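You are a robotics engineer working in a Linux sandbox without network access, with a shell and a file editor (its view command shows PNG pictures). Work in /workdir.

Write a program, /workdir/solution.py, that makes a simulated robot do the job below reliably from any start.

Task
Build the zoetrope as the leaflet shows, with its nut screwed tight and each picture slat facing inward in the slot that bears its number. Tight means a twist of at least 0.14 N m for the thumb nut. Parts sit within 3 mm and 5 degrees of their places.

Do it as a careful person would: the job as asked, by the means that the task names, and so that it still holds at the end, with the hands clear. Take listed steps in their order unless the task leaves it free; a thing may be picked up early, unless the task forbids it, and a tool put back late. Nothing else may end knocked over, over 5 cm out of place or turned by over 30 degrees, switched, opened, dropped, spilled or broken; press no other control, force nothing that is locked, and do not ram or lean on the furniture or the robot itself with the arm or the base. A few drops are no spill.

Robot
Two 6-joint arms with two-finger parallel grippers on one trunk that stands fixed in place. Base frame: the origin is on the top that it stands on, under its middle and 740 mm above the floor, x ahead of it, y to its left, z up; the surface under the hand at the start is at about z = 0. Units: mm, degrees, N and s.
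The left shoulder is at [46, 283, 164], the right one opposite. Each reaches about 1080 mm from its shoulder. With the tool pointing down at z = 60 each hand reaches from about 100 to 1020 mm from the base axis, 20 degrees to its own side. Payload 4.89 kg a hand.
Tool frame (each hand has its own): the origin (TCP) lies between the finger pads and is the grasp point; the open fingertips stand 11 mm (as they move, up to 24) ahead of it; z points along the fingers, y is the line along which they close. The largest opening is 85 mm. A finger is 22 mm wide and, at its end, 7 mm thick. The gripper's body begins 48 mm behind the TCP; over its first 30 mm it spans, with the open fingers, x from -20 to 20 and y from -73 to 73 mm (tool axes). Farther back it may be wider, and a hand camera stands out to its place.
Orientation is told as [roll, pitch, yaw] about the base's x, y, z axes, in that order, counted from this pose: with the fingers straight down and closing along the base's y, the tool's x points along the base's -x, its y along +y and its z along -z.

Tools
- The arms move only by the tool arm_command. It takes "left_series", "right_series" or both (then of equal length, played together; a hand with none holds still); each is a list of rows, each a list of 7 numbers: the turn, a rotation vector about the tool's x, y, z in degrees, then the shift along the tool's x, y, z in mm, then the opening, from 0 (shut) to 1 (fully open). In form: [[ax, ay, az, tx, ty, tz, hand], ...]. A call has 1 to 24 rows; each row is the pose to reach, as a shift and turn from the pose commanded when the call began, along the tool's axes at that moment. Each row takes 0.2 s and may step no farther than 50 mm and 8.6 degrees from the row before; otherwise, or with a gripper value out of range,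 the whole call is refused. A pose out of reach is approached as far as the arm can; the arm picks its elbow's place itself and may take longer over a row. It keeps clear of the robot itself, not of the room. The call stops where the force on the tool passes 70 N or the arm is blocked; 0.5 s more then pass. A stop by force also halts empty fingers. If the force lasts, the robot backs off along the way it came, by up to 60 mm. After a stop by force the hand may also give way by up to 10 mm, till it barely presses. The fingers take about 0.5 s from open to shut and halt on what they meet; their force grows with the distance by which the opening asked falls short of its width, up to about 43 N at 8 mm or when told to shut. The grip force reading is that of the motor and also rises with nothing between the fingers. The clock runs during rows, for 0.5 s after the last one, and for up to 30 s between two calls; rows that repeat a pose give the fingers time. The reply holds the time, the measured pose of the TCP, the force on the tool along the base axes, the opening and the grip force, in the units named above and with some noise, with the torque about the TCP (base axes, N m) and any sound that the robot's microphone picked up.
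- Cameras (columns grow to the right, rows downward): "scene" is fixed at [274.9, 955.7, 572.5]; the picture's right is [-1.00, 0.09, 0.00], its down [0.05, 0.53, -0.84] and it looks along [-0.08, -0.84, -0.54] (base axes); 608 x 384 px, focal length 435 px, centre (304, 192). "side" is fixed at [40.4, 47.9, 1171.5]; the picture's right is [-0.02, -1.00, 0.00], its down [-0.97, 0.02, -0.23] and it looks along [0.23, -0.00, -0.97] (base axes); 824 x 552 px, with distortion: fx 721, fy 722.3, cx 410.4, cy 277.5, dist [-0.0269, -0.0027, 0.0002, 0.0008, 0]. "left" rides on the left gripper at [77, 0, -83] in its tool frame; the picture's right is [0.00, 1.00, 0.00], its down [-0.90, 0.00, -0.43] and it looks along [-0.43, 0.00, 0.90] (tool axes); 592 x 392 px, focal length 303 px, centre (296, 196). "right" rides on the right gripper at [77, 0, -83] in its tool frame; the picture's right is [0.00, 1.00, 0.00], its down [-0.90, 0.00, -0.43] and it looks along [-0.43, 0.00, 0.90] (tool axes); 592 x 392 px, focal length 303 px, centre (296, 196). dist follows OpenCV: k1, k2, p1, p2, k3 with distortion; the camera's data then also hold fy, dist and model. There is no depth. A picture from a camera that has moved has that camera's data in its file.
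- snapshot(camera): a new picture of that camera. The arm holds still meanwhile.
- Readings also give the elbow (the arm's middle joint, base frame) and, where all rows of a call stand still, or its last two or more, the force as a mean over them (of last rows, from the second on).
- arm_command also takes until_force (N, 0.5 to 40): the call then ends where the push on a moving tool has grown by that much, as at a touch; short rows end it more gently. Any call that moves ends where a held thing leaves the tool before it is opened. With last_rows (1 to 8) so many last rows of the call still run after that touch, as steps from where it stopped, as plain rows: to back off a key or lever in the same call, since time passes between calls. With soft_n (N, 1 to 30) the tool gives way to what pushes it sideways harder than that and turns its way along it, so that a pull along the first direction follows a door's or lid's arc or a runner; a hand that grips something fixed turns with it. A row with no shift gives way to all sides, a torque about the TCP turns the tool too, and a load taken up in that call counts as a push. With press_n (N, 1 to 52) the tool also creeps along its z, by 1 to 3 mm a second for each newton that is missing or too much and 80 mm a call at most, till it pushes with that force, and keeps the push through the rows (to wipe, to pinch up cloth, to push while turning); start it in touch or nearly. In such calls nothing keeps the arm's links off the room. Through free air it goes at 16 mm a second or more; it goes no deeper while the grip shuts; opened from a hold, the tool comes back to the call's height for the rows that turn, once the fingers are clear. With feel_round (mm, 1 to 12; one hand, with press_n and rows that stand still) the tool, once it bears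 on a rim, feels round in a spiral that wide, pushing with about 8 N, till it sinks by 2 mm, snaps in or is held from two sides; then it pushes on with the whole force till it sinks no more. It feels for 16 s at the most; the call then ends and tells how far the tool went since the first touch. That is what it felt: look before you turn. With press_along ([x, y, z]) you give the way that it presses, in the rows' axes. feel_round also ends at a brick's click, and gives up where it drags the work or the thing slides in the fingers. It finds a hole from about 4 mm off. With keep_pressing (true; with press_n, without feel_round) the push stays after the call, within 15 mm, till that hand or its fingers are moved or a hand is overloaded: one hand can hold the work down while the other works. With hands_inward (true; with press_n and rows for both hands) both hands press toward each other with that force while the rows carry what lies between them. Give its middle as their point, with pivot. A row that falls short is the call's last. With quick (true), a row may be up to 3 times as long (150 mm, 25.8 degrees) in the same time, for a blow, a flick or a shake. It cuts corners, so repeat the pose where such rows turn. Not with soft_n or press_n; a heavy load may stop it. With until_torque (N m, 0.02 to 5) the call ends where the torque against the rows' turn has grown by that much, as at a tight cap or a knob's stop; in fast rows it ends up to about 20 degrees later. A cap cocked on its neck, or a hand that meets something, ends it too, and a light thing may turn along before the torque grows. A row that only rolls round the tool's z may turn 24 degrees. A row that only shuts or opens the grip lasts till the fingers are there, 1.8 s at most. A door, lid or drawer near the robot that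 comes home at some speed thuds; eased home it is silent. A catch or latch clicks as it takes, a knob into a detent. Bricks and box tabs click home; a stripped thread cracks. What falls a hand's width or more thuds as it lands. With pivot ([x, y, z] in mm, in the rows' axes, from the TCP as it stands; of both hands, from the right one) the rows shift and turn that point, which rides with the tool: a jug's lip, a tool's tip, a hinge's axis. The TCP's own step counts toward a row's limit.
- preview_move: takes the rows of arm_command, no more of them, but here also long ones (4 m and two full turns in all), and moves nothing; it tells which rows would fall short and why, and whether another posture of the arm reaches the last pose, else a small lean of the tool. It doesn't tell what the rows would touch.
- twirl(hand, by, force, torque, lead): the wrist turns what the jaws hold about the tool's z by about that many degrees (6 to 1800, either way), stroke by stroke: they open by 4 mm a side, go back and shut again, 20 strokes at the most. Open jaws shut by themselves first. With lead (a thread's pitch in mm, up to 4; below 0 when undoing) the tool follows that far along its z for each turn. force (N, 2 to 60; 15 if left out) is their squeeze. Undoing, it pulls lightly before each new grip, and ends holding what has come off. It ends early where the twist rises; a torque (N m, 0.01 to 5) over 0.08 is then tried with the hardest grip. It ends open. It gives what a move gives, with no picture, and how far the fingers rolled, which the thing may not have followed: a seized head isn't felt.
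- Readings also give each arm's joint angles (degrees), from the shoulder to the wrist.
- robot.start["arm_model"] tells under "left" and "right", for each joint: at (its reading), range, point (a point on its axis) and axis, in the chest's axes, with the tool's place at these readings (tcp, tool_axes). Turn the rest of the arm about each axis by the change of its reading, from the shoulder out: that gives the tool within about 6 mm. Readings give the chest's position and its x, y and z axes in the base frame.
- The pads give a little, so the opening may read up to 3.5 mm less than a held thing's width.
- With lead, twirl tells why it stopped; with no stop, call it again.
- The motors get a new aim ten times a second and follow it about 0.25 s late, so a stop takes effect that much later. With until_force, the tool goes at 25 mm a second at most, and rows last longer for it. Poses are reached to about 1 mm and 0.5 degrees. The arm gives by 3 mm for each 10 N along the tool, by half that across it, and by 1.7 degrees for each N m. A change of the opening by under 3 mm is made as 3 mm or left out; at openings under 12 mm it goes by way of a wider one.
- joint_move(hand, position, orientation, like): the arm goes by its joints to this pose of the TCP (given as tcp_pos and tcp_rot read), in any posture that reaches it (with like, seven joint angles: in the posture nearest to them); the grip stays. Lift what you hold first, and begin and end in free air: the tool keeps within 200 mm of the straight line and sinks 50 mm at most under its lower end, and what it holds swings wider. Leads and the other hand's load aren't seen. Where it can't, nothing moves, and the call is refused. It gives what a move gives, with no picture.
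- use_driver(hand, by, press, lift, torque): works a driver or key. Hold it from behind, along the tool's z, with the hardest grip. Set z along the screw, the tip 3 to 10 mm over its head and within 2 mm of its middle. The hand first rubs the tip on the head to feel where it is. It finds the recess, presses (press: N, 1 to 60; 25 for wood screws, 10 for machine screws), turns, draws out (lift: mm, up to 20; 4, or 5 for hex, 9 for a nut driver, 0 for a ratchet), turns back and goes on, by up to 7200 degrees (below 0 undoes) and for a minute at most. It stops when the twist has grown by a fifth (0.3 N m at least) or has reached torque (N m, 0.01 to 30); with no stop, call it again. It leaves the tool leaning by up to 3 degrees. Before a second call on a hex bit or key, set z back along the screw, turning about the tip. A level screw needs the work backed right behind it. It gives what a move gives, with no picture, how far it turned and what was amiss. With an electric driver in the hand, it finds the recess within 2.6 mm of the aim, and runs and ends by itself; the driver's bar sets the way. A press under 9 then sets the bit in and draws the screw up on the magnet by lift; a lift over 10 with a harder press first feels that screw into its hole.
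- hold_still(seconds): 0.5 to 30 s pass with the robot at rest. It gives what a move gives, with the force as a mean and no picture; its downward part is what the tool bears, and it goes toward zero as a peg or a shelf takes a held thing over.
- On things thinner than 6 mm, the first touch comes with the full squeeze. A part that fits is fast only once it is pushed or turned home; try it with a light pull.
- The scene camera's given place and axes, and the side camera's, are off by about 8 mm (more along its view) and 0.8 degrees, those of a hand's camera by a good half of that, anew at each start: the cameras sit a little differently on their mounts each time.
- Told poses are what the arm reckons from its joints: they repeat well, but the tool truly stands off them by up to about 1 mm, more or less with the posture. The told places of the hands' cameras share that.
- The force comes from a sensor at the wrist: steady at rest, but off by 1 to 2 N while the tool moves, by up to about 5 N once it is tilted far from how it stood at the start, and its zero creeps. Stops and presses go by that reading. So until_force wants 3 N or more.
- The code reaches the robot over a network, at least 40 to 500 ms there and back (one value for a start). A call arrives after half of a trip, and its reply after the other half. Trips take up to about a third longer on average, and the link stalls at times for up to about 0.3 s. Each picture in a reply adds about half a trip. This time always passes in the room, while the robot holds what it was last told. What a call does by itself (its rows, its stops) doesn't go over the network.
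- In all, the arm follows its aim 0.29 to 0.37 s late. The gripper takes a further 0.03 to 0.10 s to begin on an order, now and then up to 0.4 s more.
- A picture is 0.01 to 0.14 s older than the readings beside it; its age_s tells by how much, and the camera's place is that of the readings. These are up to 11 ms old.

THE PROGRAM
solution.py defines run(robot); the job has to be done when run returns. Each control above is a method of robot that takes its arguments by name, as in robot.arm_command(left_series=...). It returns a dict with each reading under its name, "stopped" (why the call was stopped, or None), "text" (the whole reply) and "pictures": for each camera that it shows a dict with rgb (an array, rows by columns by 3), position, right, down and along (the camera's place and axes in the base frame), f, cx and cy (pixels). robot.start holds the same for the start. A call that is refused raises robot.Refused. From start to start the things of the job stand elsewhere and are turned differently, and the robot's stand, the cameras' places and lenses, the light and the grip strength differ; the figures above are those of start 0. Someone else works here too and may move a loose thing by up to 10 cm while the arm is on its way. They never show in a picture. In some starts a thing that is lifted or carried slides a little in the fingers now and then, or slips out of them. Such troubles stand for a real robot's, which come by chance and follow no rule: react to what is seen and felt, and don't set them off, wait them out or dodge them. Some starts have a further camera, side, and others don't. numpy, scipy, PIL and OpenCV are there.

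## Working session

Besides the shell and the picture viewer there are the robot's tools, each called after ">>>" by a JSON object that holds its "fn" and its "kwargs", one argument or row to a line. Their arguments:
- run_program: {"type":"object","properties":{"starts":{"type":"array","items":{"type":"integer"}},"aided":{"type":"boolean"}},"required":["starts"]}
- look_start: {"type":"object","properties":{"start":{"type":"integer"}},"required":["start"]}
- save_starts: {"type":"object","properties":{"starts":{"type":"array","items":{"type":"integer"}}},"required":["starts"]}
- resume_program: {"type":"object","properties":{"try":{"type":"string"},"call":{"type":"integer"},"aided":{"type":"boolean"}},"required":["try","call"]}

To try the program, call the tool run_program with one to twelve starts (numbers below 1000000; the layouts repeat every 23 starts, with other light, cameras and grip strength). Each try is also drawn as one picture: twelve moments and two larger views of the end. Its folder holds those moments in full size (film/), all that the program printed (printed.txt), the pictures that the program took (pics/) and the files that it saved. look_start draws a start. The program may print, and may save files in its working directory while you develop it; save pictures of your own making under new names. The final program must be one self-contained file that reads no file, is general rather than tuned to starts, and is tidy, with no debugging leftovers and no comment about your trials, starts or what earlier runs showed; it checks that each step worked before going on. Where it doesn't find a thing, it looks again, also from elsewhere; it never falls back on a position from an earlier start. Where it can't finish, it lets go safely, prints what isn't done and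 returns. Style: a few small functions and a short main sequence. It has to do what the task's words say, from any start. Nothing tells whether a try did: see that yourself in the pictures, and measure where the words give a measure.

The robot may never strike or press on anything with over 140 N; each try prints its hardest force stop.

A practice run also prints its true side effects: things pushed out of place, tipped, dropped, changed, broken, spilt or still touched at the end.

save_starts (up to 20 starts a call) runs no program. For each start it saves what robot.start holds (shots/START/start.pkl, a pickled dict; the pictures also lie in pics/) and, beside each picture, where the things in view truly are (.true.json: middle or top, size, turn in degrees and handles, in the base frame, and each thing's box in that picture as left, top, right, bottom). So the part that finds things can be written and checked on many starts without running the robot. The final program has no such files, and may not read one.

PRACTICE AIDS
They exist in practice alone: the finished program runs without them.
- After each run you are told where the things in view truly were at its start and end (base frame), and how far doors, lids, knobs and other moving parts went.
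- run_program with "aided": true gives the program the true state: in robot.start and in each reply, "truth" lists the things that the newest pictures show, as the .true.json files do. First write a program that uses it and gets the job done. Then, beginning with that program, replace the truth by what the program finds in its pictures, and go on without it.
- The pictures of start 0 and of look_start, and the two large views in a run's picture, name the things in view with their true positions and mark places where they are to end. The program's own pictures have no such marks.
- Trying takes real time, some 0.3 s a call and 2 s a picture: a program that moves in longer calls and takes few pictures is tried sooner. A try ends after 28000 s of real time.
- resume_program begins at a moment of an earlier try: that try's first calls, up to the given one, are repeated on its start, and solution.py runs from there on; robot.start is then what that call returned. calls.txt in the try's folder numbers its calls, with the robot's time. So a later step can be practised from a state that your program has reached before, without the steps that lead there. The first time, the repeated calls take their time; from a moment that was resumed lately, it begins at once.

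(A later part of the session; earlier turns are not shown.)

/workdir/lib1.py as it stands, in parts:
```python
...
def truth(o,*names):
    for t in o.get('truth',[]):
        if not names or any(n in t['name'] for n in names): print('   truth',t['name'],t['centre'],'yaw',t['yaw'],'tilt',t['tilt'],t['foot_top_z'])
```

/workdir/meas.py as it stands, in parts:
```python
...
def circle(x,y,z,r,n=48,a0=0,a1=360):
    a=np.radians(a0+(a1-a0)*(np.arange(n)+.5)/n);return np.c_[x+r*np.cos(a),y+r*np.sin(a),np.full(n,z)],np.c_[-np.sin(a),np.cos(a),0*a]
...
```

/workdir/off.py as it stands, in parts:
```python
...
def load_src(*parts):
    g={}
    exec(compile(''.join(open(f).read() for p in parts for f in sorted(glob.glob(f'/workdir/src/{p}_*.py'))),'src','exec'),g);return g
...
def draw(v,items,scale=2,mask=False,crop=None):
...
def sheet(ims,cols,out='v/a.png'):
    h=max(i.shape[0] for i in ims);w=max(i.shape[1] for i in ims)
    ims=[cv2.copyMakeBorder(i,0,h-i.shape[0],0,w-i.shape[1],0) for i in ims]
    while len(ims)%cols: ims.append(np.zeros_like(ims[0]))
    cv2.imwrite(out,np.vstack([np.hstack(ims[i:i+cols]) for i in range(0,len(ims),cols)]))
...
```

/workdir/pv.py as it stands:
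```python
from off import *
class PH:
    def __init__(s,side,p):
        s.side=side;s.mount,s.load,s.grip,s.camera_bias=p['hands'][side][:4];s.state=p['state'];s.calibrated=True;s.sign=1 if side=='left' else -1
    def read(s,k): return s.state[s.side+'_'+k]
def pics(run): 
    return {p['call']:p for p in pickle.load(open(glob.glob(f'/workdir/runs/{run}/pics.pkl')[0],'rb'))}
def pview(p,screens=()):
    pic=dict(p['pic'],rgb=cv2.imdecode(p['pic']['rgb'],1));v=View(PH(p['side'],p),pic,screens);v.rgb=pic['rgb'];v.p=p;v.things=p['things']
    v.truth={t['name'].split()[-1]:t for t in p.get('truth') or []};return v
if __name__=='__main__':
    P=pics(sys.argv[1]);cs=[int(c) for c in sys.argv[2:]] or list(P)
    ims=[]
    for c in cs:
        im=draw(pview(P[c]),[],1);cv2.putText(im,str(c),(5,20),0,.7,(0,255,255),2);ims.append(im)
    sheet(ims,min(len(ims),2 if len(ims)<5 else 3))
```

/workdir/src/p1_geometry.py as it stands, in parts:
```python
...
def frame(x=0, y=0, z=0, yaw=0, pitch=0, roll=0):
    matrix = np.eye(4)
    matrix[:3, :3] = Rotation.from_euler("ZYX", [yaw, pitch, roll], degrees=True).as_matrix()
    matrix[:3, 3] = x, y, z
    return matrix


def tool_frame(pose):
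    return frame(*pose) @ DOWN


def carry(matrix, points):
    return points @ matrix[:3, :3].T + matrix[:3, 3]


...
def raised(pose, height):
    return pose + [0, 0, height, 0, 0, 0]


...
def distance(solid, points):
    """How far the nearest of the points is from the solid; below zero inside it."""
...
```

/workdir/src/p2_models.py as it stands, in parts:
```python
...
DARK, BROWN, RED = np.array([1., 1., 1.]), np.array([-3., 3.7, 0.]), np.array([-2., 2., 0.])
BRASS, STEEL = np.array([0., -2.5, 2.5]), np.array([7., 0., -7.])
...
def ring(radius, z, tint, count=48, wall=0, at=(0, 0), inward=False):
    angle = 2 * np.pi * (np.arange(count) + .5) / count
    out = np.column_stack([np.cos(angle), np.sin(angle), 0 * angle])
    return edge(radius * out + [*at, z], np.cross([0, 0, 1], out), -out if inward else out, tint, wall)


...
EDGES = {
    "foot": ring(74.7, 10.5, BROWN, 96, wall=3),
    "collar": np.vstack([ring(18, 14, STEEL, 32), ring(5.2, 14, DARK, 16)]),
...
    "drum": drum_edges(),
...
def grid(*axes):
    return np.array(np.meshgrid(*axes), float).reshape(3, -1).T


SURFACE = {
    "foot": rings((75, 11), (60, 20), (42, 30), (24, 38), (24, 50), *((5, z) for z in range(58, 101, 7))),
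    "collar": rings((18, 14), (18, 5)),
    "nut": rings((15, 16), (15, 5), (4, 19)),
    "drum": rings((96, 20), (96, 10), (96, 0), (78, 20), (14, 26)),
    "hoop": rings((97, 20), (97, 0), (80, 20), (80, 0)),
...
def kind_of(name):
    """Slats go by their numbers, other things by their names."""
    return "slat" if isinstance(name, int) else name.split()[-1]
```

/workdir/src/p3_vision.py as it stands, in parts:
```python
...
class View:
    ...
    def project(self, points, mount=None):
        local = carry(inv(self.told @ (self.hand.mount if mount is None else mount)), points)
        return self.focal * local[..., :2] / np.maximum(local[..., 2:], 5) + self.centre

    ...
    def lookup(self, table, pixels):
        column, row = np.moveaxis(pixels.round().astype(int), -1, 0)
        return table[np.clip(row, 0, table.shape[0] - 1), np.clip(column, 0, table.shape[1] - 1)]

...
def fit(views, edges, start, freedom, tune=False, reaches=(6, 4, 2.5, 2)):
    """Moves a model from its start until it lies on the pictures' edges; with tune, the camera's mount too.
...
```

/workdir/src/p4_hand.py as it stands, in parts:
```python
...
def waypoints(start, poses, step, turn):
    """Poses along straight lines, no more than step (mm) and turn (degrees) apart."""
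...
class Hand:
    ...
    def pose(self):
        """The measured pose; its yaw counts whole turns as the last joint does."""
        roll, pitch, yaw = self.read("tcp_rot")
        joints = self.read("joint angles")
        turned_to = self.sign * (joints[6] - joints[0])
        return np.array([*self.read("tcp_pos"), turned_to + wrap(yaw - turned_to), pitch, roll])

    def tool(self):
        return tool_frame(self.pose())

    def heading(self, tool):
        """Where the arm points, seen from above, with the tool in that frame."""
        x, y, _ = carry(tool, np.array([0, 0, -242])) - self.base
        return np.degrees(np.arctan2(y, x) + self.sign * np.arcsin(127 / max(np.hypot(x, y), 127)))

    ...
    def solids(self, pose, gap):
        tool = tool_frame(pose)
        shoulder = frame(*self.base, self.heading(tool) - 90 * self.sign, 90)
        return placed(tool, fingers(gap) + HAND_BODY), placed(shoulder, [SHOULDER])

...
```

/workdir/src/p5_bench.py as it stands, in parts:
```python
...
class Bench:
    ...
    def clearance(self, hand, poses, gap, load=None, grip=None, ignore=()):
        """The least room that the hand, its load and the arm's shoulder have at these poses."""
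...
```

View /workdir/v/a.png

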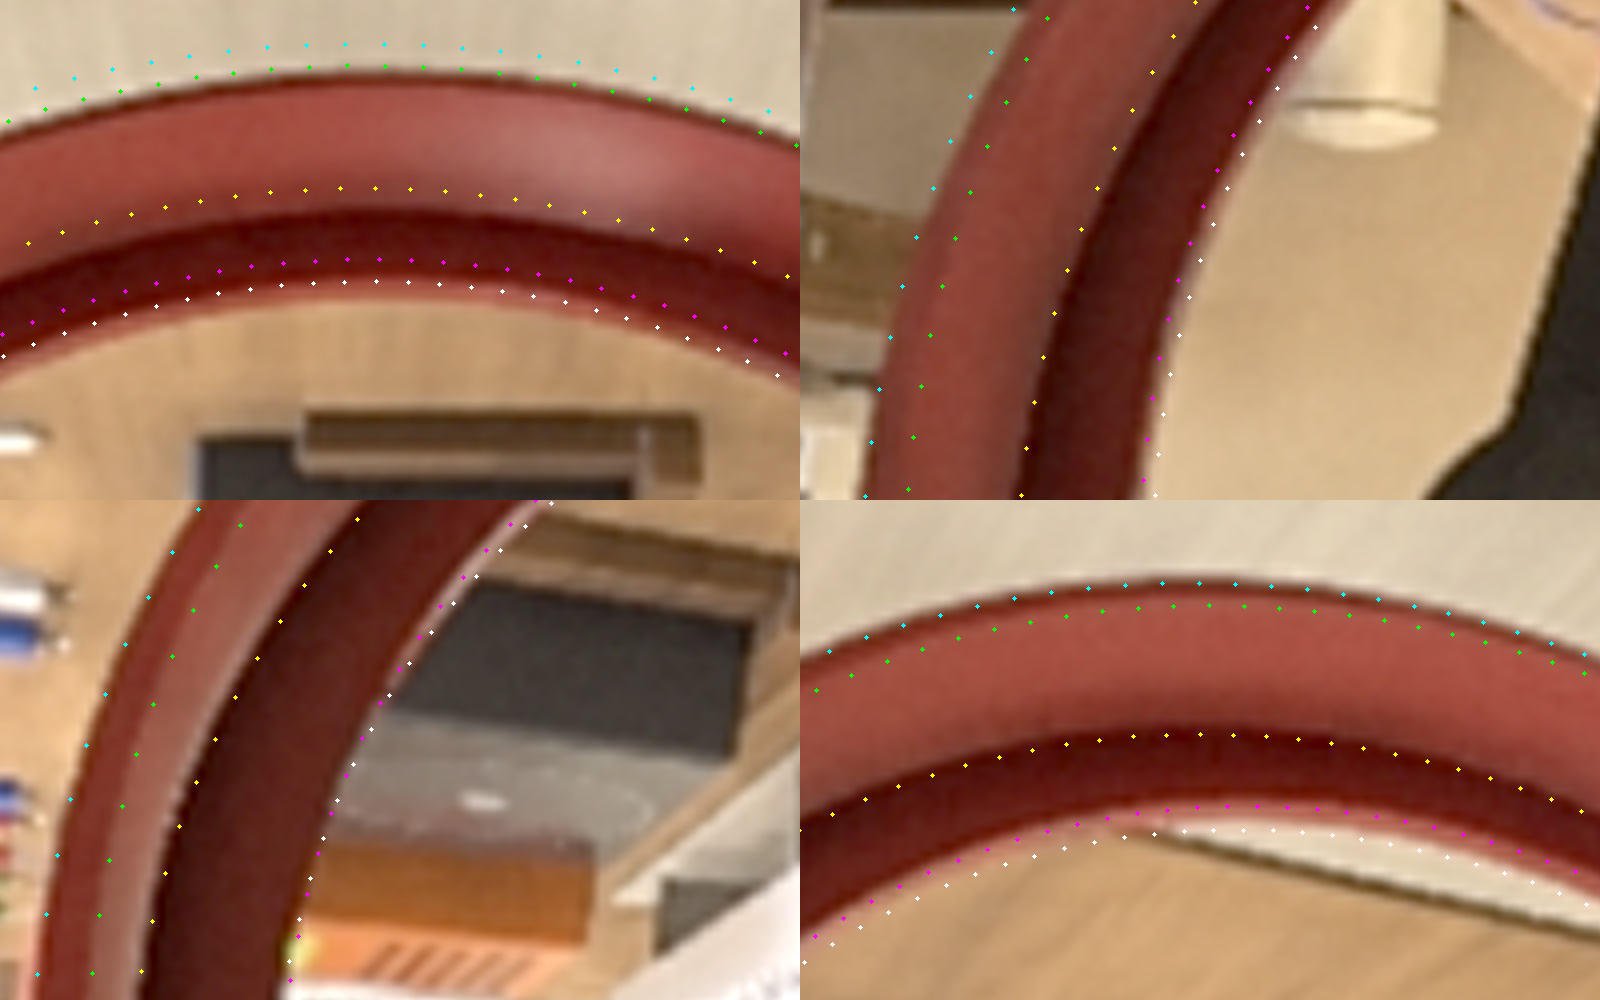

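```bash
cd /workdir; export OMP_NUM_THREADS=1; python3 - <<'E'
from pv import *
ims=[]
for run,cs in (('017_start3',(172,222)),('017_start7',(171,204)),('017_start8',(246,)),('017_start5',None),('017_start0',None)):
    P=pics(run)
    if cs is None: cs=[c for c,p in P.items() if isinstance(p['hands'][p['side']][1],int)][2:7:2][:3 if run[-1]=='5' else 2]
    for c in cs:
        v=pview(P[c]);im=draw(v,[],3)
        for a in v.project(carry(v.tool@v.hand.grip,grid([0],[-18,18],[0,95]))): cv2.circle(im,tuple(int(x) for x in np.round((a+.5)*3)),2,(0,255,255),-1)
        im=im[360:1130,888-130:888+130].copy();cv2.putText(im,f'{run[-1]}#{c}',(5,20),0,.7,(0,255,255),2);ims.append(im)
sheet(ims,5)
E
```

```text
(no output)
```

View /workdir/v/a.png

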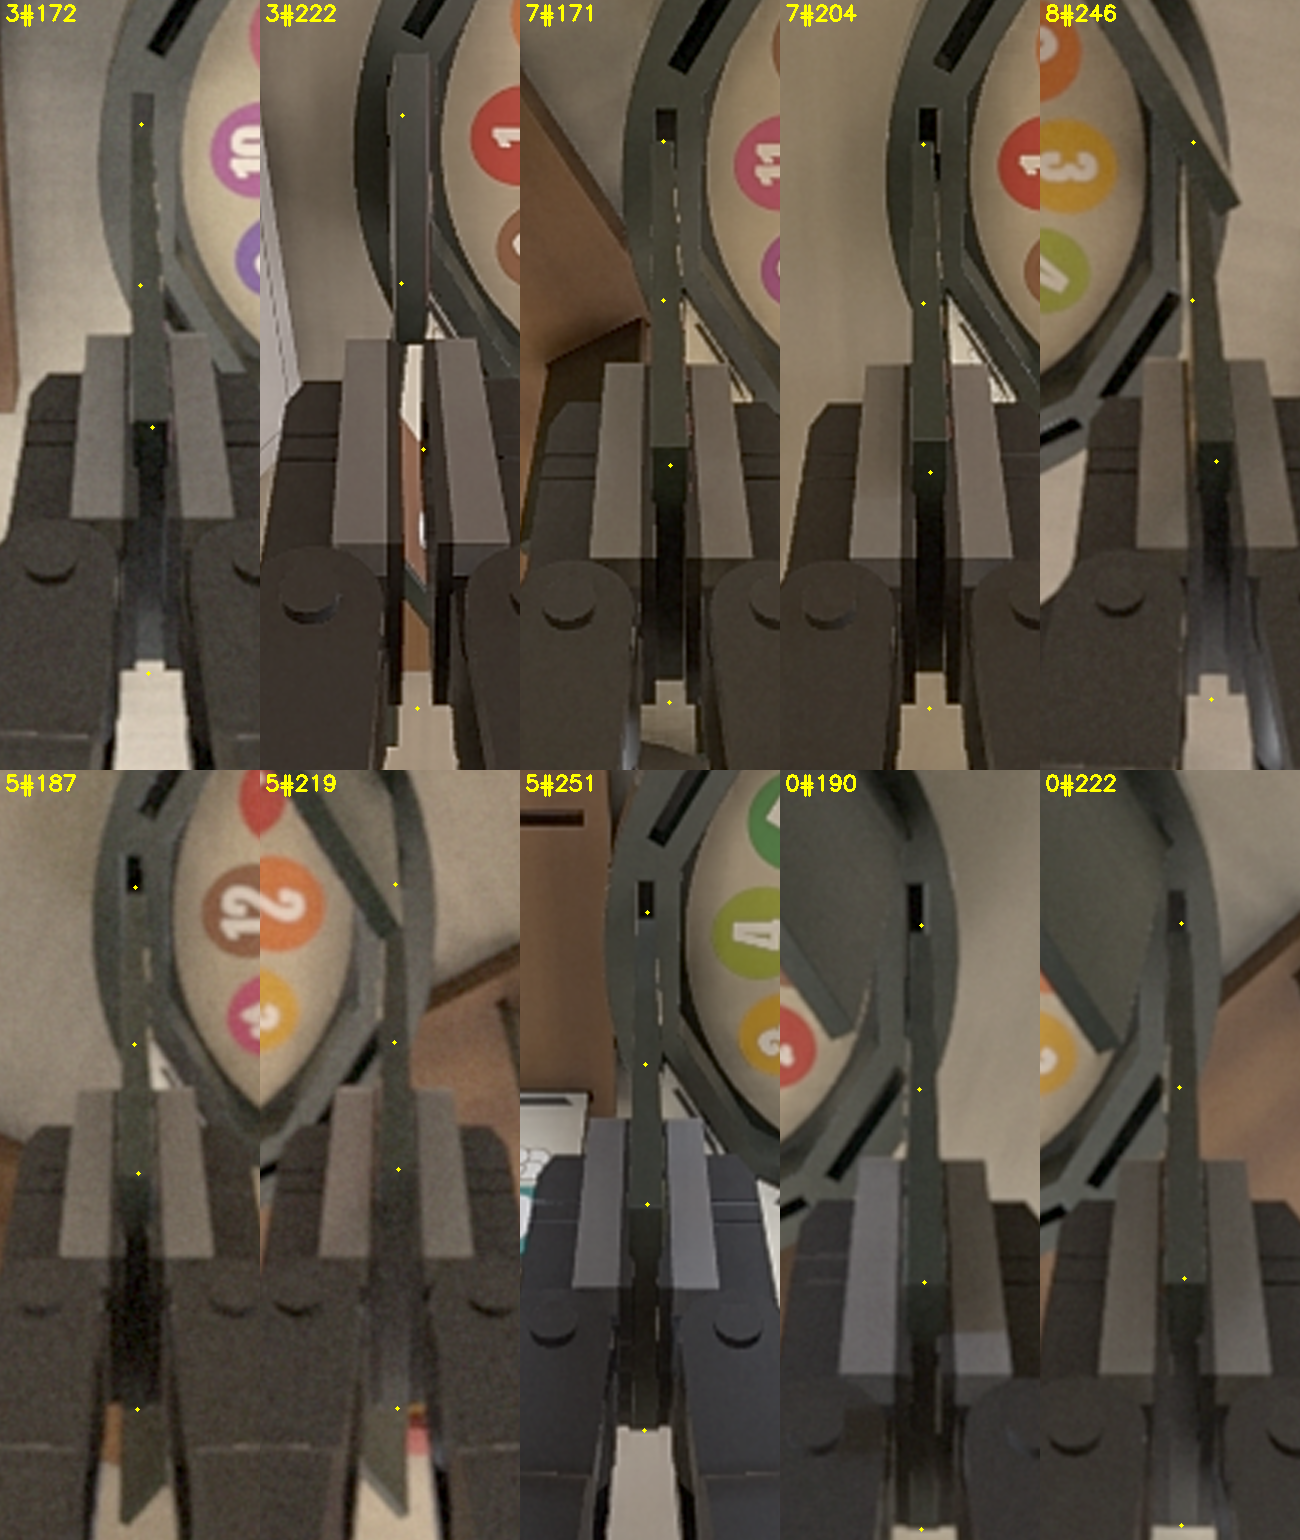

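```bash
cd /workdir; export OMP_NUM_THREADS=1; cat > t5.py <<'E'
from pv import *
foot=[];colT=[];colH=[];nutT=[];nutH=[]
for d in sorted(glob.glob('runs/017_*')):
    P=pics(d[5:]);last=P[max(P)];log=open(d+'/log.txt').read().split('\n')
    if sum('calibrate' in l and 'drum' in l for l in log)<2: continue
    for l in log:
        w=l.split()
        if len(w)<4: continue
        c=int(w[1][1:])
        if w[2] in('measure','grip') and w[3] in('foot','collar','nut') and c in P:
            v=pview(P[c]);v.hand.mount=last['hands'][v.hand.side][0]
            if w[2]=='measure':
                xy=[float(w[5][2:]),float(w[6])]
                if float(w[w.index('support')+1])<.4: continue
                if w[3]=='foot' and not v.hand.load: foot.append((v,frame(*v.truth['foot']['centre'][:2]),d))
                if w[3]=='collar' and 'collar' in v.truth and norm(np.array(v.truth['collar']['centre'][:2])-xy)<5: colT.append((v,frame(*v.truth['collar']['centre'][:2]),d))
                if w[3]=='nut': nutT.append((v,frame(*xy),d))
            else: (colH if w[3]=='collar' else nutH).append((v,v.tool@v.hand.grip,d))
def ev(E,vs,fr):
    r=[fit([v],E,T,fr,reaches=(10,6,4,2.5,2)) for v,T,_ in vs];d=np.array([(inv(v.tool)@f)[:3,3]-(inv(v.tool)@T)[:3,3] for (f,_),(v,T,_) in zip(r,vs)])
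    return round(np.mean([s for _,s in r]),2),round(np.min([s for _,s in r]),2),np.median(d,0),d.std(0)
if __name__=='__main__':
    for r,z,w in((74.7,10.5,3),(74.7,9,2),(75,9,2),(75,8,1),(75,10,3),(75.3,9,3),(75,9,4),(75.3,10.5,3)):
        print('foot',r,z,w,*ev(ring(r,z,BROWN,96,wall=w),foot[::3],[9,9,0,0,0,0]),'zfree',*ev(ring(r,z,BROWN,96,wall=w),foot[::3],[9,9,9,0,0,0]))
    for r,b in((18,5.2),(18,5.5),(17.7,5.2),(18.3,5.2)):
        E=np.vstack([ring(r,14,STEEL,32),ring(b,14,DARK,16)])
        print('collar',r,b,'table',*ev(E,colT,[5,5,0,0,0,0]),'hand',*ev(E,colH,[5,5,0,0,0,0]),'zfree',*ev(E,colH,[5,5,5,0,0,0]))
    for r,t,w in((14.8,16,11.5),(15,16,11.5),(15,17,13),(15,16,13),(15.2,17,13)):
        E=ring(r,t,BRASS,32,wall=w)
        print('nut',r,t,w,'table',*ev(E,nutT,[5,5,0,0,0,0]),'hand',*ev(E,nutH,[5,5,0,0,0,0]),'zfree',*ev(E,nutH,[5,5,5,0,0,0]))
    sheet([draw(v,[(EDGES['nut'],T)],3,crop=(T[:3,3]+[0,0,8],150)) for v,T,_ in nutH[:8]]+[draw(v,[(EDGES['collar'],T)],3,crop=(T[:3,3]+[0,0,8],150)) for v,T,_ in colH[:4]],4)
E
python3 t5.py
```

```text
foot 74.7 10.5 3 0.78 0.55 [ 0.16 -0.13  0.  ] [0.46 0.61 0.  ] zfree 0.88 0.78 [-0.2  -0.01  1.67] [0.56 0.56 0.88]
foot 74.7 9 2 0.87 0.68 [-0.06  0.02  0.  ] [0.49 0.42 0.  ] zfree 0.88 0.78 [-0.17  0.03  0.17] [0.54 0.52 0.82]
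foot 75 9 2 0.85 0.73 [-0.19 -0.08  0.  ] [0.45 0.52 0.  ] zfree 0.88 0.78 [-0.47 -0.01  1.14] [0.54 0.71 1.03]
foot 75 8 1 0.87 0.67 [-0.33  0.08  0.  ] [0.49 0.48 0.  ] zfree 0.88 0.78 [-0.41 -0.01  0.1 ] [0.53 0.66 0.97]
foot 75 10 3 0.67 0.47 [-0.07 -0.28  0.  ] [0.5  0.72 0.  ] zfree 0.88 0.78 [-0.52 -0.01  2.14] [0.56 0.77 1.09]
foot 75.3 9 3 0.66 0.46 [-0.45 -0.27  0.  ] [0.51 0.75 0.  ] zfree 0.88 0.78 [-0.83 -0.08  2.06] [0.57 1.01 1.32]
foot 75 9 4 0.84 0.66 [-0.3  -0.08  0.  ] [0.48 0.56 0.  ] zfree 0.88 0.78 [-0.56 -0.01  1.16] [0.59 0.83 1.17]
foot 75.3 10.5 3 0.43 0.23 [-0.64 -0.25  0.  ] [0.64 1.05 0.01] zfree 0.88 0.78 [-0.82 -0.07  3.56] [0.57 1.   1.32]
collar 18 5.2 table 0.76 0.65 [0.17 0.1  0.  ] [0.38 0.35 0.  ] hand 0.58 0.46 [0.6  0.09 0.  ] [0.44 0.17 0.  ] zfree 0.61 0.46 [ 1.56  0.05 -1.07] [0.62 0.17 0.68]
collar 18 5.5 table 0.61 0.52 [0.17 0.13 0.  ] [0.38 0.35 0.  ] hand 0.48 0.38 [ 0.75 -0.11  0.  ] [0.48 0.17 0.  ] zfree 0.5 0.41 [ 1.37 -0.06 -0.84] [0.68 0.22 0.9 ]
collar 17.7 5.2 table 0.68 0.48 [-0.04  0.25 -0.  ] [0.4  0.34 0.  ] hand 0.51 0.42 [0.68 0.11 0.  ] [0.48 0.18 0.  ] zfree 0.6 0.46 [ 2.32  0.02 -2.17] [0.64 0.18 0.74]
collar 18.3 5.2 table 0.74 0.65 [ 0.47 -0.01  0.  ] [0.41 0.37 0.  ] hand 0.62 0.43 [0.75 0.05 0.  ] [0.48 0.18 0.  ] zfree 0.62 0.46 [0.77 0.05 0.09] [0.67 0.16 0.75]
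nut 14.8 16 11.5 table 0.81 0.66 [-0.   -0.01 -0.  ] [0.02 0.04 0.  ] hand 0.64 0.45 [-0.52 -0.11  0.  ] [1.2  0.37 0.  ] zfree 0.83 0.65 [ 2.39 -0.07 -4.09] [0.87 0.23 1.31]
nut 15 16 11.5 table 0.74 0.53 [ 0.12 -0.03  0.  ] [0.11 0.13 0.  ] hand 0.56 0.45 [-0.44 -0.06  0.  ] [1.02 0.36 0.  ] zfree 0.83 0.65 [ 1.6  -0.05 -3.16] [0.86 0.21 1.29]
nut 15 17 13 table 0.61 0.5 [ 0.6  -0.02  0.  ] [0.14 0.21 0.  ] hand 0.79 0.5 [-0.49 -0.03  0.  ] [0.57 0.14 0.  ] zfree 0.84 0.7 [-0.21 -0.05 -0.65] [0.84 0.18 1.25]
nut 15 16 13 table 0.68 0.53 [ 0.09 -0.01  0.  ] [0.14 0.15 0.  ] hand 0.67 0.5 [-1.35 -0.15  0.  ] [0.59 0.2  0.  ] zfree 0.84 0.7 [-0.27 -0.06 -1.62] [0.84 0.18 1.25]
nut 15.2 17 13 table 0.49 0.44 [ 0.9  -0.08  0.  ] [0.17 0.4  0.  ] hand 0.75 0.38 [-0.39 -0.06  0.  ] [0.53 0.34 0.  ] zfree 0.83 0.7 [-0.89 -0.05  0.31] [0.82 0.16 1.24]
```

View /workdir/v/a.png

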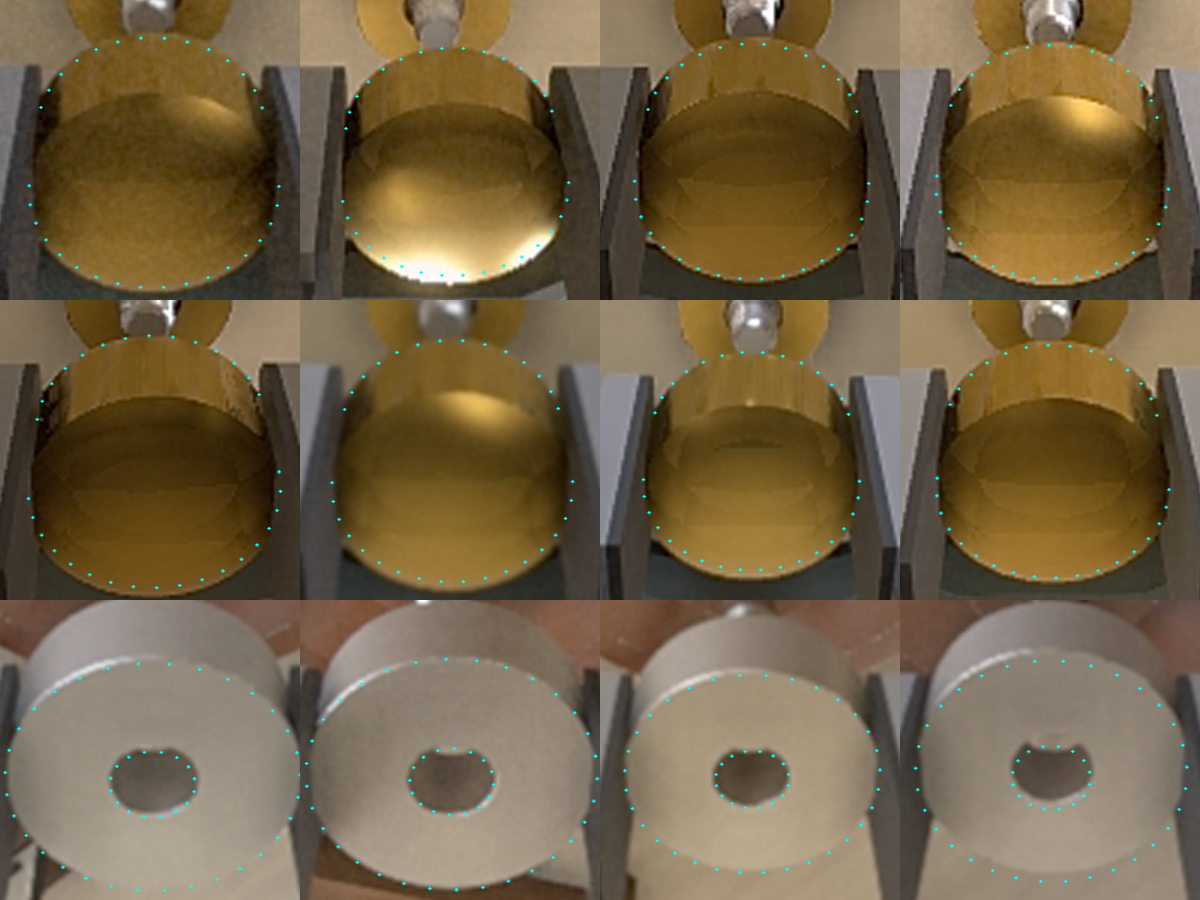

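```bash
cd /workdir; export OMP_NUM_THREADS=1; cat > ob.py <<'E'
# offline bench from a saved snapshot
from pv import *
G=load_src('p1','p2','p3','p4','p5','p6');G['note']=lambda *a:None
globals().update({k:v for k,v in G.items() if not k.startswith('__')})
class FR:
    def __init__(s,st): s.start=dict(st,pictures={h:dict(position=np.zeros(3)) for h in('left','right')})
    def preview_move(s,**k): return dict(text='every row is in reach')
def obench(p):
    b=Bench(FR(p['state']));b.things.update(p['things']);b.seated=list(p['seated'])
    for h in b.hands: h.mount,h.load,h.grip,h.camera_bias=p['hands'][h.side][:4];h.calibrated=True
    b.make_way=lambda h:None
    return b
E
python3 - <<'E'
from ob import *
P=pics('017_start9');b=obench(P[89]);h=b.left;s=h.pose();t=np.array([283.9,469.6,123,105,25,0])
for p in waypoints(raised(s,100),[raised(t,127)],60,40):
    body,sh=h.solids(p,52)
    print(p,round(h.heading(tool_frame(p))),{n:round(distance(sh[0],carry(m,SURFACE[kind_of(n)]))) for n,m in b.things.items() if distance(sh[0],carry(m,SURFACE[kind_of(n)]))<20},round(b.clearance(h,[p],52)))
E
grep -h "chose take the drum" runs/017*/log.txt | cut -c1-120; sed -n '/STEP the nut/,+4p' runs/017_start6/log.txt | cut -c1-200;grep "spot nut" runs/017_start{6,10}/log.txt
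```

```text
[362.12  89.15 249.74 -52.68   3.12   0.  ] -32 {} 88
[350.95 143.5  249.77 -30.15   6.25   0.  ] -25 {} 83
[339.77 197.85 249.81  -7.63   9.38   0.  ] -17 {} 72
[328.6  252.2  249.85  14.9   12.5    0.  ] -5 {} 54
[317.43 306.55 249.89  37.42  15.62   0.  ] 10 {2: 17} 17
[306.25 360.9  249.93  59.95  18.75   0.  ] 28 {7: -12, 2: 4} -12
[295.07 415.25 249.96  82.47  21.88   0.  ] 48 {7: -14, 2: 9} -14
[283.9 469.6 250.  105.   25.    0. ] 68 {7: 15} 15
111 #75 chose take the drum left [325.1 432.1 33.0 -30.0 35.0 0.00] cost 5.20 room 15.6
116 #79 chose take the drum left [318.9 425.6 33.0 -36.0 35.0 -0.00] cost 5.44 room 22.3
166 #138 chose take the drum left [257.9 460.3 33.0 -60.0 35.0 0.00] cost 7.20 room 16.5
171 #150 chose take the drum left [260.8 457.6 33.0 -59.8 35.0 0.00] cost 7.14 room 18.2
89 #83 chose take the drum left [255.1 497.1 33.0 -30.0 35.0 0.00] cost 6.18 room 18.7
93 #94 chose take the drum left [246.7 500.6 33.0 -37.7 35.0 -0.00] cost 6.65 room 20.0
91 #74 chose take the drum left [360.6 513.9 33.0 -15.0 35.0 0.00] cost 5.13 room 20.5
94 #78 chose take the drum left [370.2 515.6 33.0 -2.95 35.0 0.00] cost 4.51 room 14.2
123 #94 chose take the drum left [280.6 479.1 33.0 -15.0 35.0 0.00] cost 5.14 room 19.9
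130 #99 chose take the drum left [281.7 486.3 33.0 -13.9 35.0 0.00] cost 5.17 room 17.0
120 #74 chose take the drum left [280.8 469.6 33.0 -0.00 35.0 0.00] cost 4.56 room 11.9
101 #83 chose take the drum left [260.1 492.1 33.0 -30.0 35.0 0.00] cost 6.09 room 21.6
106 #90 chose take the drum left [264.0 487.9 33.0 -21.2 35.0 0.00] cost 5.61 room 18.1
102 #74 chose take the drum left [425.8 514.3 33.0 -0.00 35.0 0.00] cost 4.16 room 16.7
98 #79 chose take the drum left [280.1 428.3 33.0 -30.0 35.0 0.00] cost 5.26 room 13.8
120 #75 chose take the drum left [270.8 466.2 33.0 0.00 35.0 0.00] cost 4.75 room 11.9
93 #78 chose take the drum left [285.1 516.3 33.0 -30.0 35.0 0.00] cost 6.23 room 17.8
97 #85 chose take the drum left [281.8 510.9 33.0 -30.4 35.0 0.00] cost 6.21 room 19.2
132 #91 chose take the drum left [283.9 469.6 33.0 105.0 25.0 0.00] cost 4.98 room 14.5
138 #99 chose take the drum left [283.9 469.6 33.0 105.0 25.0 0.00] cost 4.98 room 14.5
145 #107 chose take the drum left [283.9 469.6 33.0 105.0 25.0 0.00] cost 4.98 room 14.5
166 #125 STEP the nut
166 #125 TROUBLE there is no way to take the nut
166 #125 TROUBLE there is no way to take the nut
166 #125 TROUBLE there is no way to take the nut
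171 #126 END cpu 8.87
runs/017_start6/log.txt:11 #10 spot nut left <[128.0 -10.8 0.00 0.00 0.00 0.00]> 1.00
runs/017_start10/log.txt:10 #10 spot nut left <[160.0 64.0 0.00 0.00 0.00 0.00]> 1.00
runs/017_start10/log.txt:169 #160 spot nut right <[116.0 -22.8 0.00 0.00 0.00 0.00]> 1.00
```

```bash
cd /workdir; export OMP_NUM_THREADS=1; grep -h " rack <" runs/017*/log.txt | cut -c1-100 | awk '{print $NF}' | tr '\n' ' '; grep -B4 TROUBLE runs/017_start1/log.txt | cut -c1-150; grep "spot right rack" runs/017_start1/log.txt; python3 - <<'E'
from ob import *
for d in sorted(glob.glob('runs/017_*')):
    P=pics(d[5:]);o=[]
    for c,p in P.items():
        if isinstance(p['hands'][p['side']][1],int):
            v=pview(p);px=v.project(carry(v.tool@v.hand.grip,grid([-1,0,1],range(-12,13,3),[95]))).reshape(9,3,2)
            o.append(np.percentile(v.lookup(v.image,px).mean(-1).max(1),75)-np.median(v.image[:200].mean(-1)))
    print(d[-7:],np.array(o))
E
```

```text
0.50 0.56 0.48 0.47 0.49 0.46 0.44 0.60 0.48 0.58 0.45 0.55 0.46 0.56 0.52 0.48 0.40 0.51 0.50 0.51 0.43 0.59 0.50 0.52 0.53 0.52 64 #48 calibrate right foot <[293.9 62.2 0.00 0.00 0.00 0.00]> <[-8.37 -3.06 -4.04 0.37 0.39 -0.14]> 0.85 [0.12 0.05 0.07 0.12 0.13]
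64 #49 chose get a view right [173.0 -102.6 165.0 0.00 0.00 0.00] cost 0 room 53.6
67 #52 chose get a view right [273.0 -127.6 165.0 -0.00 0.00 0.00] cost 0 room 53.6
69 #54 rack <[266.4 -129.4 0.00 -0.22 0.00 0.00]> 0.47
69 #54 TROUBLE the slats in the right rack can't be read
6 #6 spot right rack right <[268.0 -127.6 0.00 0.00 0.00 0.00]> 0.85
76 #61 spot right rack right <[268.0 -130.2 0.00 0.00 0.00 0.00]> 0.84
_start0 [-1.08 -1.7  -1.53 -1.92 -1.03 -0.99 -1.18 -1.52 -0.93 -1.27 -1.55 -0.82]
_start1 [-1.23 -1.85 -1.54 -1.85 -1.11 -0.64 -1.68 -1.45 -1.72 -1.56 -1.23 -0.38]
start10 []
start11 [-0.9  -1.08 -1.65 -2.07 -1.34 -1.3  -1.31 -0.65 -1.58 -1.51 -1.15 -1.43]
start25 [-1.5  -1.66 -2.01 -2.03 -1.23 -1.29 -1.26 -1.74 -1.92 -1.68 -1.82 -0.99]
_start3 [-0.96 -1.86 -1.82 -0.39 -0.49]
_start4 [-1.36 -1.66 -2.16 -1.72 -1.44 -1.17 -1.09 -1.81 -1.73 -1.96 -1.36 -0.64]
_start5 [-0.51 -1.66 -1.95 -1.91 -1.09 -1.39 -1.25 -1.41 -1.23 -1.25 -1.85 -1.51]
_start6 []
_start7 [-0.67 -1.96 -1.88 -2.17 -0.68 -1.22]
_start8 [-1.28 -1.93 -2.07 -2.1  -1.02 -0.85 -1.25 -1.64 -1.82 -1.94 -1.53 -0.89]
_start9 []
```

```bash
cd /workdir; ls; wc -l src/*; cat build.py; cat ed.py; cat src/p1*; cat src/p2*
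```

```text
build.py
ed.py
exp_common.py
lib0.py
lib1.py
meas.py
mont.py
ob.py
off.py
pics
pv.py
resume.py
runs
shots
solution.py
src
start0
t1.py
t2.py
t3.py
t4.py
t5.py
v
   68 src/collect.py
   58 src/debug.py
   88 src/p1_geometry.py
  123 src/p2_models.py
  173 src/p3_vision.py
  114 src/p4_hand.py
  163 src/p5_bench.py
  283 src/p6_job.py
   26 src/p7_main.py
 1096 total
import sys,glob,ast
src=''.join(open(f).read() for f in sorted(glob.glob('/workdir/src/p[0-9]_*.py')))
if 'final' in sys.argv:
    drop=set()
    for n in ast.walk(ast.parse(src)):
        if isinstance(n,ast.Expr) and isinstance(n.value,ast.Call) and getattr(n.value.func,'id','')=='note': drop|=set(range(n.lineno,n.end_lineno+1))
    src=''.join(l for i,l in enumerate(src.splitlines(True),1) if i not in drop)
else:
    src+=open('/workdir/src/debug.py').read()
    for f in sys.argv[1:]: src+=open(f).read()
compile(src,'solution.py','exec');open('/workdir/solution.py','w').write(src);print(len(src.splitlines()),'lines')
def sub(f,a,b,n=1):
    f='/workdir/src/'+[x for x in __import__('os').listdir('/workdir/src') if x.startswith(f)][0]
    s=open(f).read(); assert a in s,(f,a); open(f,'w').write(s.replace(a,b,n))
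"""Builds the zoetrope: collar, drum and thumb nut on the spindle, twelve slats in their slots, hoop on top.

Only the hand cameras are used. Parts are found by matching edge models to the pictures.
Units: mm, degrees, N. A hand's pose is [x, y, z, yaw, pitch, roll]; a frame is a 4 x 4 matrix.
"""
import heapq
from collections import namedtuple
from copy import copy
from functools import partial

import cv2
import numpy as np
from numpy.linalg import inv, norm
from scipy.optimize import linear_sum_assignment
from scipy.spatial.transform import Rotation


class Trouble(Exception):
    """A step did not work."""


# ---------------------------------------------------------------- geometry

DOWN = np.diag([-1.0, 1.0, -1.0, 1.0])


def frame(x=0, y=0, z=0, yaw=0, pitch=0, roll=0):
    matrix = np.eye(4)
    matrix[:3, :3] = Rotation.from_euler("ZYX", [yaw, pitch, roll], degrees=True).as_matrix()
    matrix[:3, 3] = x, y, z
    return matrix


def tool_frame(pose):
    return frame(*pose) @ DOWN


def carry(matrix, points):
    return points @ matrix[:3, :3].T + matrix[:3, 3]


def wrap(angle):
    return (angle + 180) % 360 - 180


def yaw_of(matrix):
    return np.degrees(np.arctan2(matrix[1, 0], matrix[0, 0]))


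def tilt_of(matrix):
    return np.degrees(np.arccos(np.clip(matrix[2, 2], -1, 1)))


def apart(a, b):
    return norm(a[:3, 3] - b[:3, 3])


def raised(pose, height):
    return pose + [0, 0, height, 0, 0, 0]


def box(x, y, z, radius=0):
    """A solid as (frame, half sizes, radius of its upright edges), from three spans."""
    spans = np.array([x, y, z], float)
    return frame(*spans.mean(1)), np.ptp(spans, axis=1) / 2, radius


def cylinder(radius, z):
    return box((-radius, radius), (-radius, radius), z, radius)


def placed(matrix, solids):
    return [(matrix @ local, half, radius) for local, half, radius in solids]


def corners(solid):
    signs = np.array(np.meshgrid(*[(-1, 1)] * 3)).reshape(3, -1).T
    return carry(solid[0], signs * solid[1])


def distance(solid, points):
    """How far the nearest of the points is from the solid; below zero inside it."""
    matrix, half, radius = solid
    x, y, z = (np.abs((points - matrix[:3, 3]) @ matrix[:3, :3]) - half + [radius, radius, 0]).T
    side = np.hypot(np.maximum(x, 0), np.maximum(y, 0)) + np.minimum(np.maximum(x, y), 0) - radius
    return np.min(np.hypot(np.maximum(side, 0), np.maximum(z, 0)) + np.minimum(np.maximum(side, z), 0))


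# ---------------------------------------------------------------- what the parts look like

COLOURS = np.log([(.93, .33, .33), (.97, .53, .27), (1.04, .81, .26), (.75, .86, .34), (.36, .72, .42),
                  (.26, .74, .82), (.24, .56, .90), (.34, .47, 1.08), (.54, .41, 1.04), (.75, .36, .85),
                  (.94, .39, .67), (.64, .45, .37)])  # of the numbers 1 to 12, against cream
# A tint weighs the step in log colour from inside an edge to outside it; a clear edge gives 1 or more.
DARK, BROWN, RED = np.array([1., 1., 1.]), np.array([-3., 3.7, 0.]), np.array([-2., 2., 0.])
BRASS, STEEL = np.array([0., -2.5, 2.5]), np.array([7., 0., -7.])


def edge(points, along, outward, tint, wall=0):
    """Rows of [point, tangent, outward normal, tint, height of the wall below that may stand in its way]."""
    columns = np.broadcast_arrays(points, along, outward, tint)
    return np.column_stack([*columns, np.full(len(points), wall)]).astype(float)


def ring(radius, z, tint, count=48, wall=0, at=(0, 0), inward=False):
    angle = 2 * np.pi * (np.arange(count) + .5) / count
    out = np.column_stack([np.cos(angle), np.sin(angle), 0 * angle])
    return edge(radius * out + [*at, z], np.cross([0, 0, 1], out), -out if inward else out, tint, wall)


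def line(a, b, outward, tint, count, wall=0):
    a, b = np.array(a, float), np.array(b, float)
    return edge(a + np.outer((np.arange(count) + 1) / (count + 1), b - a), (b - a) / norm(b - a), outward, tint, wall)


def rectangle(x, y, z, tint, counts, wall=0):
    return np.vstack([line((s * x, -y, z), (s * x, y, z), (s, 0, 0), tint, counts[0], wall) for s in (-1, 1)]
                     + [line((-x, s * y, z), (x, s * y, z), (0, s, 0), tint, counts[1], wall) for s in (-1, 1)])


def turned(edges, matrix):
    turn = matrix[:3, :3].T
    return np.hstack([carry(matrix, edges[:, :3]), edges[:, 3:6] @ turn, edges[:, 6:9] @ turn, edges[:, 9:]])


def against_cream(number):
    colour = COLOURS[number - 1]
    return -2.5 * colour / (colour @ colour)


def slot(number, radius=86.3, z=6):
    """In the drum's frame: where that number's slat stands, its x pointing outward."""
    return frame(yaw=30 - 30 * number) @ frame(radius, 0, z)


def drum_edges():
    discs = [turned(ring(12.1, 0, against_cream(n), 16), slot(n, 57.25)) for n in range(1, 13)]
    slots = [turned(rectangle(2.2, 18.3, 0, DARK, (5, 1)), slot(n, z=19.6)) for n in range(1, 13)]
    return np.vstack(discs + slots)


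def slat_edges(number=None):
    """The picture side, which faces -x: its coloured band and the cream field below."""
    band = against_cream(number) if number else np.array([.7, 1., 1.])
    parts = [line((-2, -17.5, 65.7), (-2, 17.5, 65.7), (0, 0, -1), band, 10),
             line((-2, -17.5, 94), (-2, 17.5, 94), (0, 0, 1), -DARK - (band - band.mean()), 10)]
    for s in (-1, 1):
        parts.append(line((-2, s * 17.5, 65.7), (-2, s * 17.5, 94), (0, s, 0), band.mean() - band, 8))
        parts.append(line((-2, s * 17.5, 22), (-2, s * 17.5, 65.7), (0, s, 0), -DARK, 12))
    return np.vstack(parts)


EDGES = {
    "foot": ring(74.7, 10.5, BROWN, 96, wall=3),
    "collar": np.vstack([ring(18, 14, STEEL, 32), ring(5.2, 14, DARK, 16)]),
    "nut": ring(14.8, 16, BRASS, 32, wall=11.5),
    "drum": drum_edges(),
    "hoop": np.vstack([ring(97, 20, RED, 64, wall=20), ring(81, 20, RED, 64, wall=4, inward=True)]),
    "rack": rectangle(109, 57.5, 20, BROWN, (12, 22), wall=20),
}
RACK_SLOTS = [frame(x, y, 5) for x in (-95, 0, 95) for y in (-32, 32)]
RACK_FRONT = np.vstack([EDGES["rack"]] + [turned(slat_edges()[::2], place) for place in RACK_SLOTS])
DRUM_OUTLINE = np.vstack([ring(96, 19.6, DARK, 36, wall=19.6), ring(74, 6, -DARK, 36), ring(14, 26, BRASS, 8, wall=20)])


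# ---------------------------------------------------------------- what takes up room

def points_of(*edges):
    return np.vstack(edges)[:, :3]


def rings(*circles, at=(0, 0)):
    return points_of(*(ring(radius, z, DARK, int(radius * .7) + 4, at=at) for radius, z in circles))


def grid(*axes):
    return np.array(np.meshgrid(*axes), float).reshape(3, -1).T


SURFACE = {
    "foot": rings((75, 11), (60, 20), (42, 30), (24, 38), (24, 50), *((5, z) for z in range(58, 101, 7))),
    "collar": rings((18, 14), (18, 5)),
    "nut": rings((15, 16), (15, 5), (4, 19)),
    "drum": rings((96, 20), (96, 10), (96, 0), (78, 20), (14, 26)),
    "hoop": rings((97, 20), (97, 0), (80, 20), (80, 0)),
    "rack": np.vstack([points_of(rectangle(109, 57.5, 20, DARK, (14, 28))),
                       grid(np.linspace(-109, 109, 13), np.linspace(-57.5, 57.5, 7), [20])]),
    "slat": np.vstack([grid([-2, 2], range(-18, 19, 6), [0, 95]), grid([-2, 2], [-18, 18], range(7, 95, 8))]),
}
SOLID = {
    "foot": [cylinder(75, (0, 20)), cylinder(24, (0, 50)), cylinder(5, (0, 100))],
    "collar": [cylinder(18, (0, 14))], "nut": [cylinder(15, (0, 19))],
    "drum": [cylinder(96, (0, 20))], "hoop": [cylinder(97, (0, 20))],
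    "rack": [box((-109, 109), (-57.5, 57.5), (0, 20))], "slat": [box((-2, 2), (-18, 18), (0, 95))],
}
FIXTURES = np.vstack([
    grid(range(-45, 76, 10), range(-35, 36, 10), range(5, 116, 22)),  # the camera mast's clamp
    rings((50, 10), (50, 30), *((30, z) for z in range(130, 500, 20))),  # the mast
    *(rings(*((78, z) for z in range(10, 250, 25)), at=(60, y)) for y in (-420, 420)),  # the arms' bases
    grid([450], range(-350, 431, 20), range(0, 261, 20)) @ [[1, 0, 0], [0, 1, 0], [.6, 0, 1]],  # the leaflet's side
])
HAND_BODY = [box((-20, 20), (-73, 73), (-78, -48)), cylinder(44, (-140, -78)), cylinder(58, (-300, -140)),
             box((-65, -30), (-25, 25), (-125, -80)), box((30, 94), (-16, 16), (-104, -70))]
SHOULDER = cylinder(80, (0, 210))


def kind_of(name):
    """Slats go by their numbers, other things by their names."""
    return "slat" if isinstance(name, int) else name.split()[-1]
```

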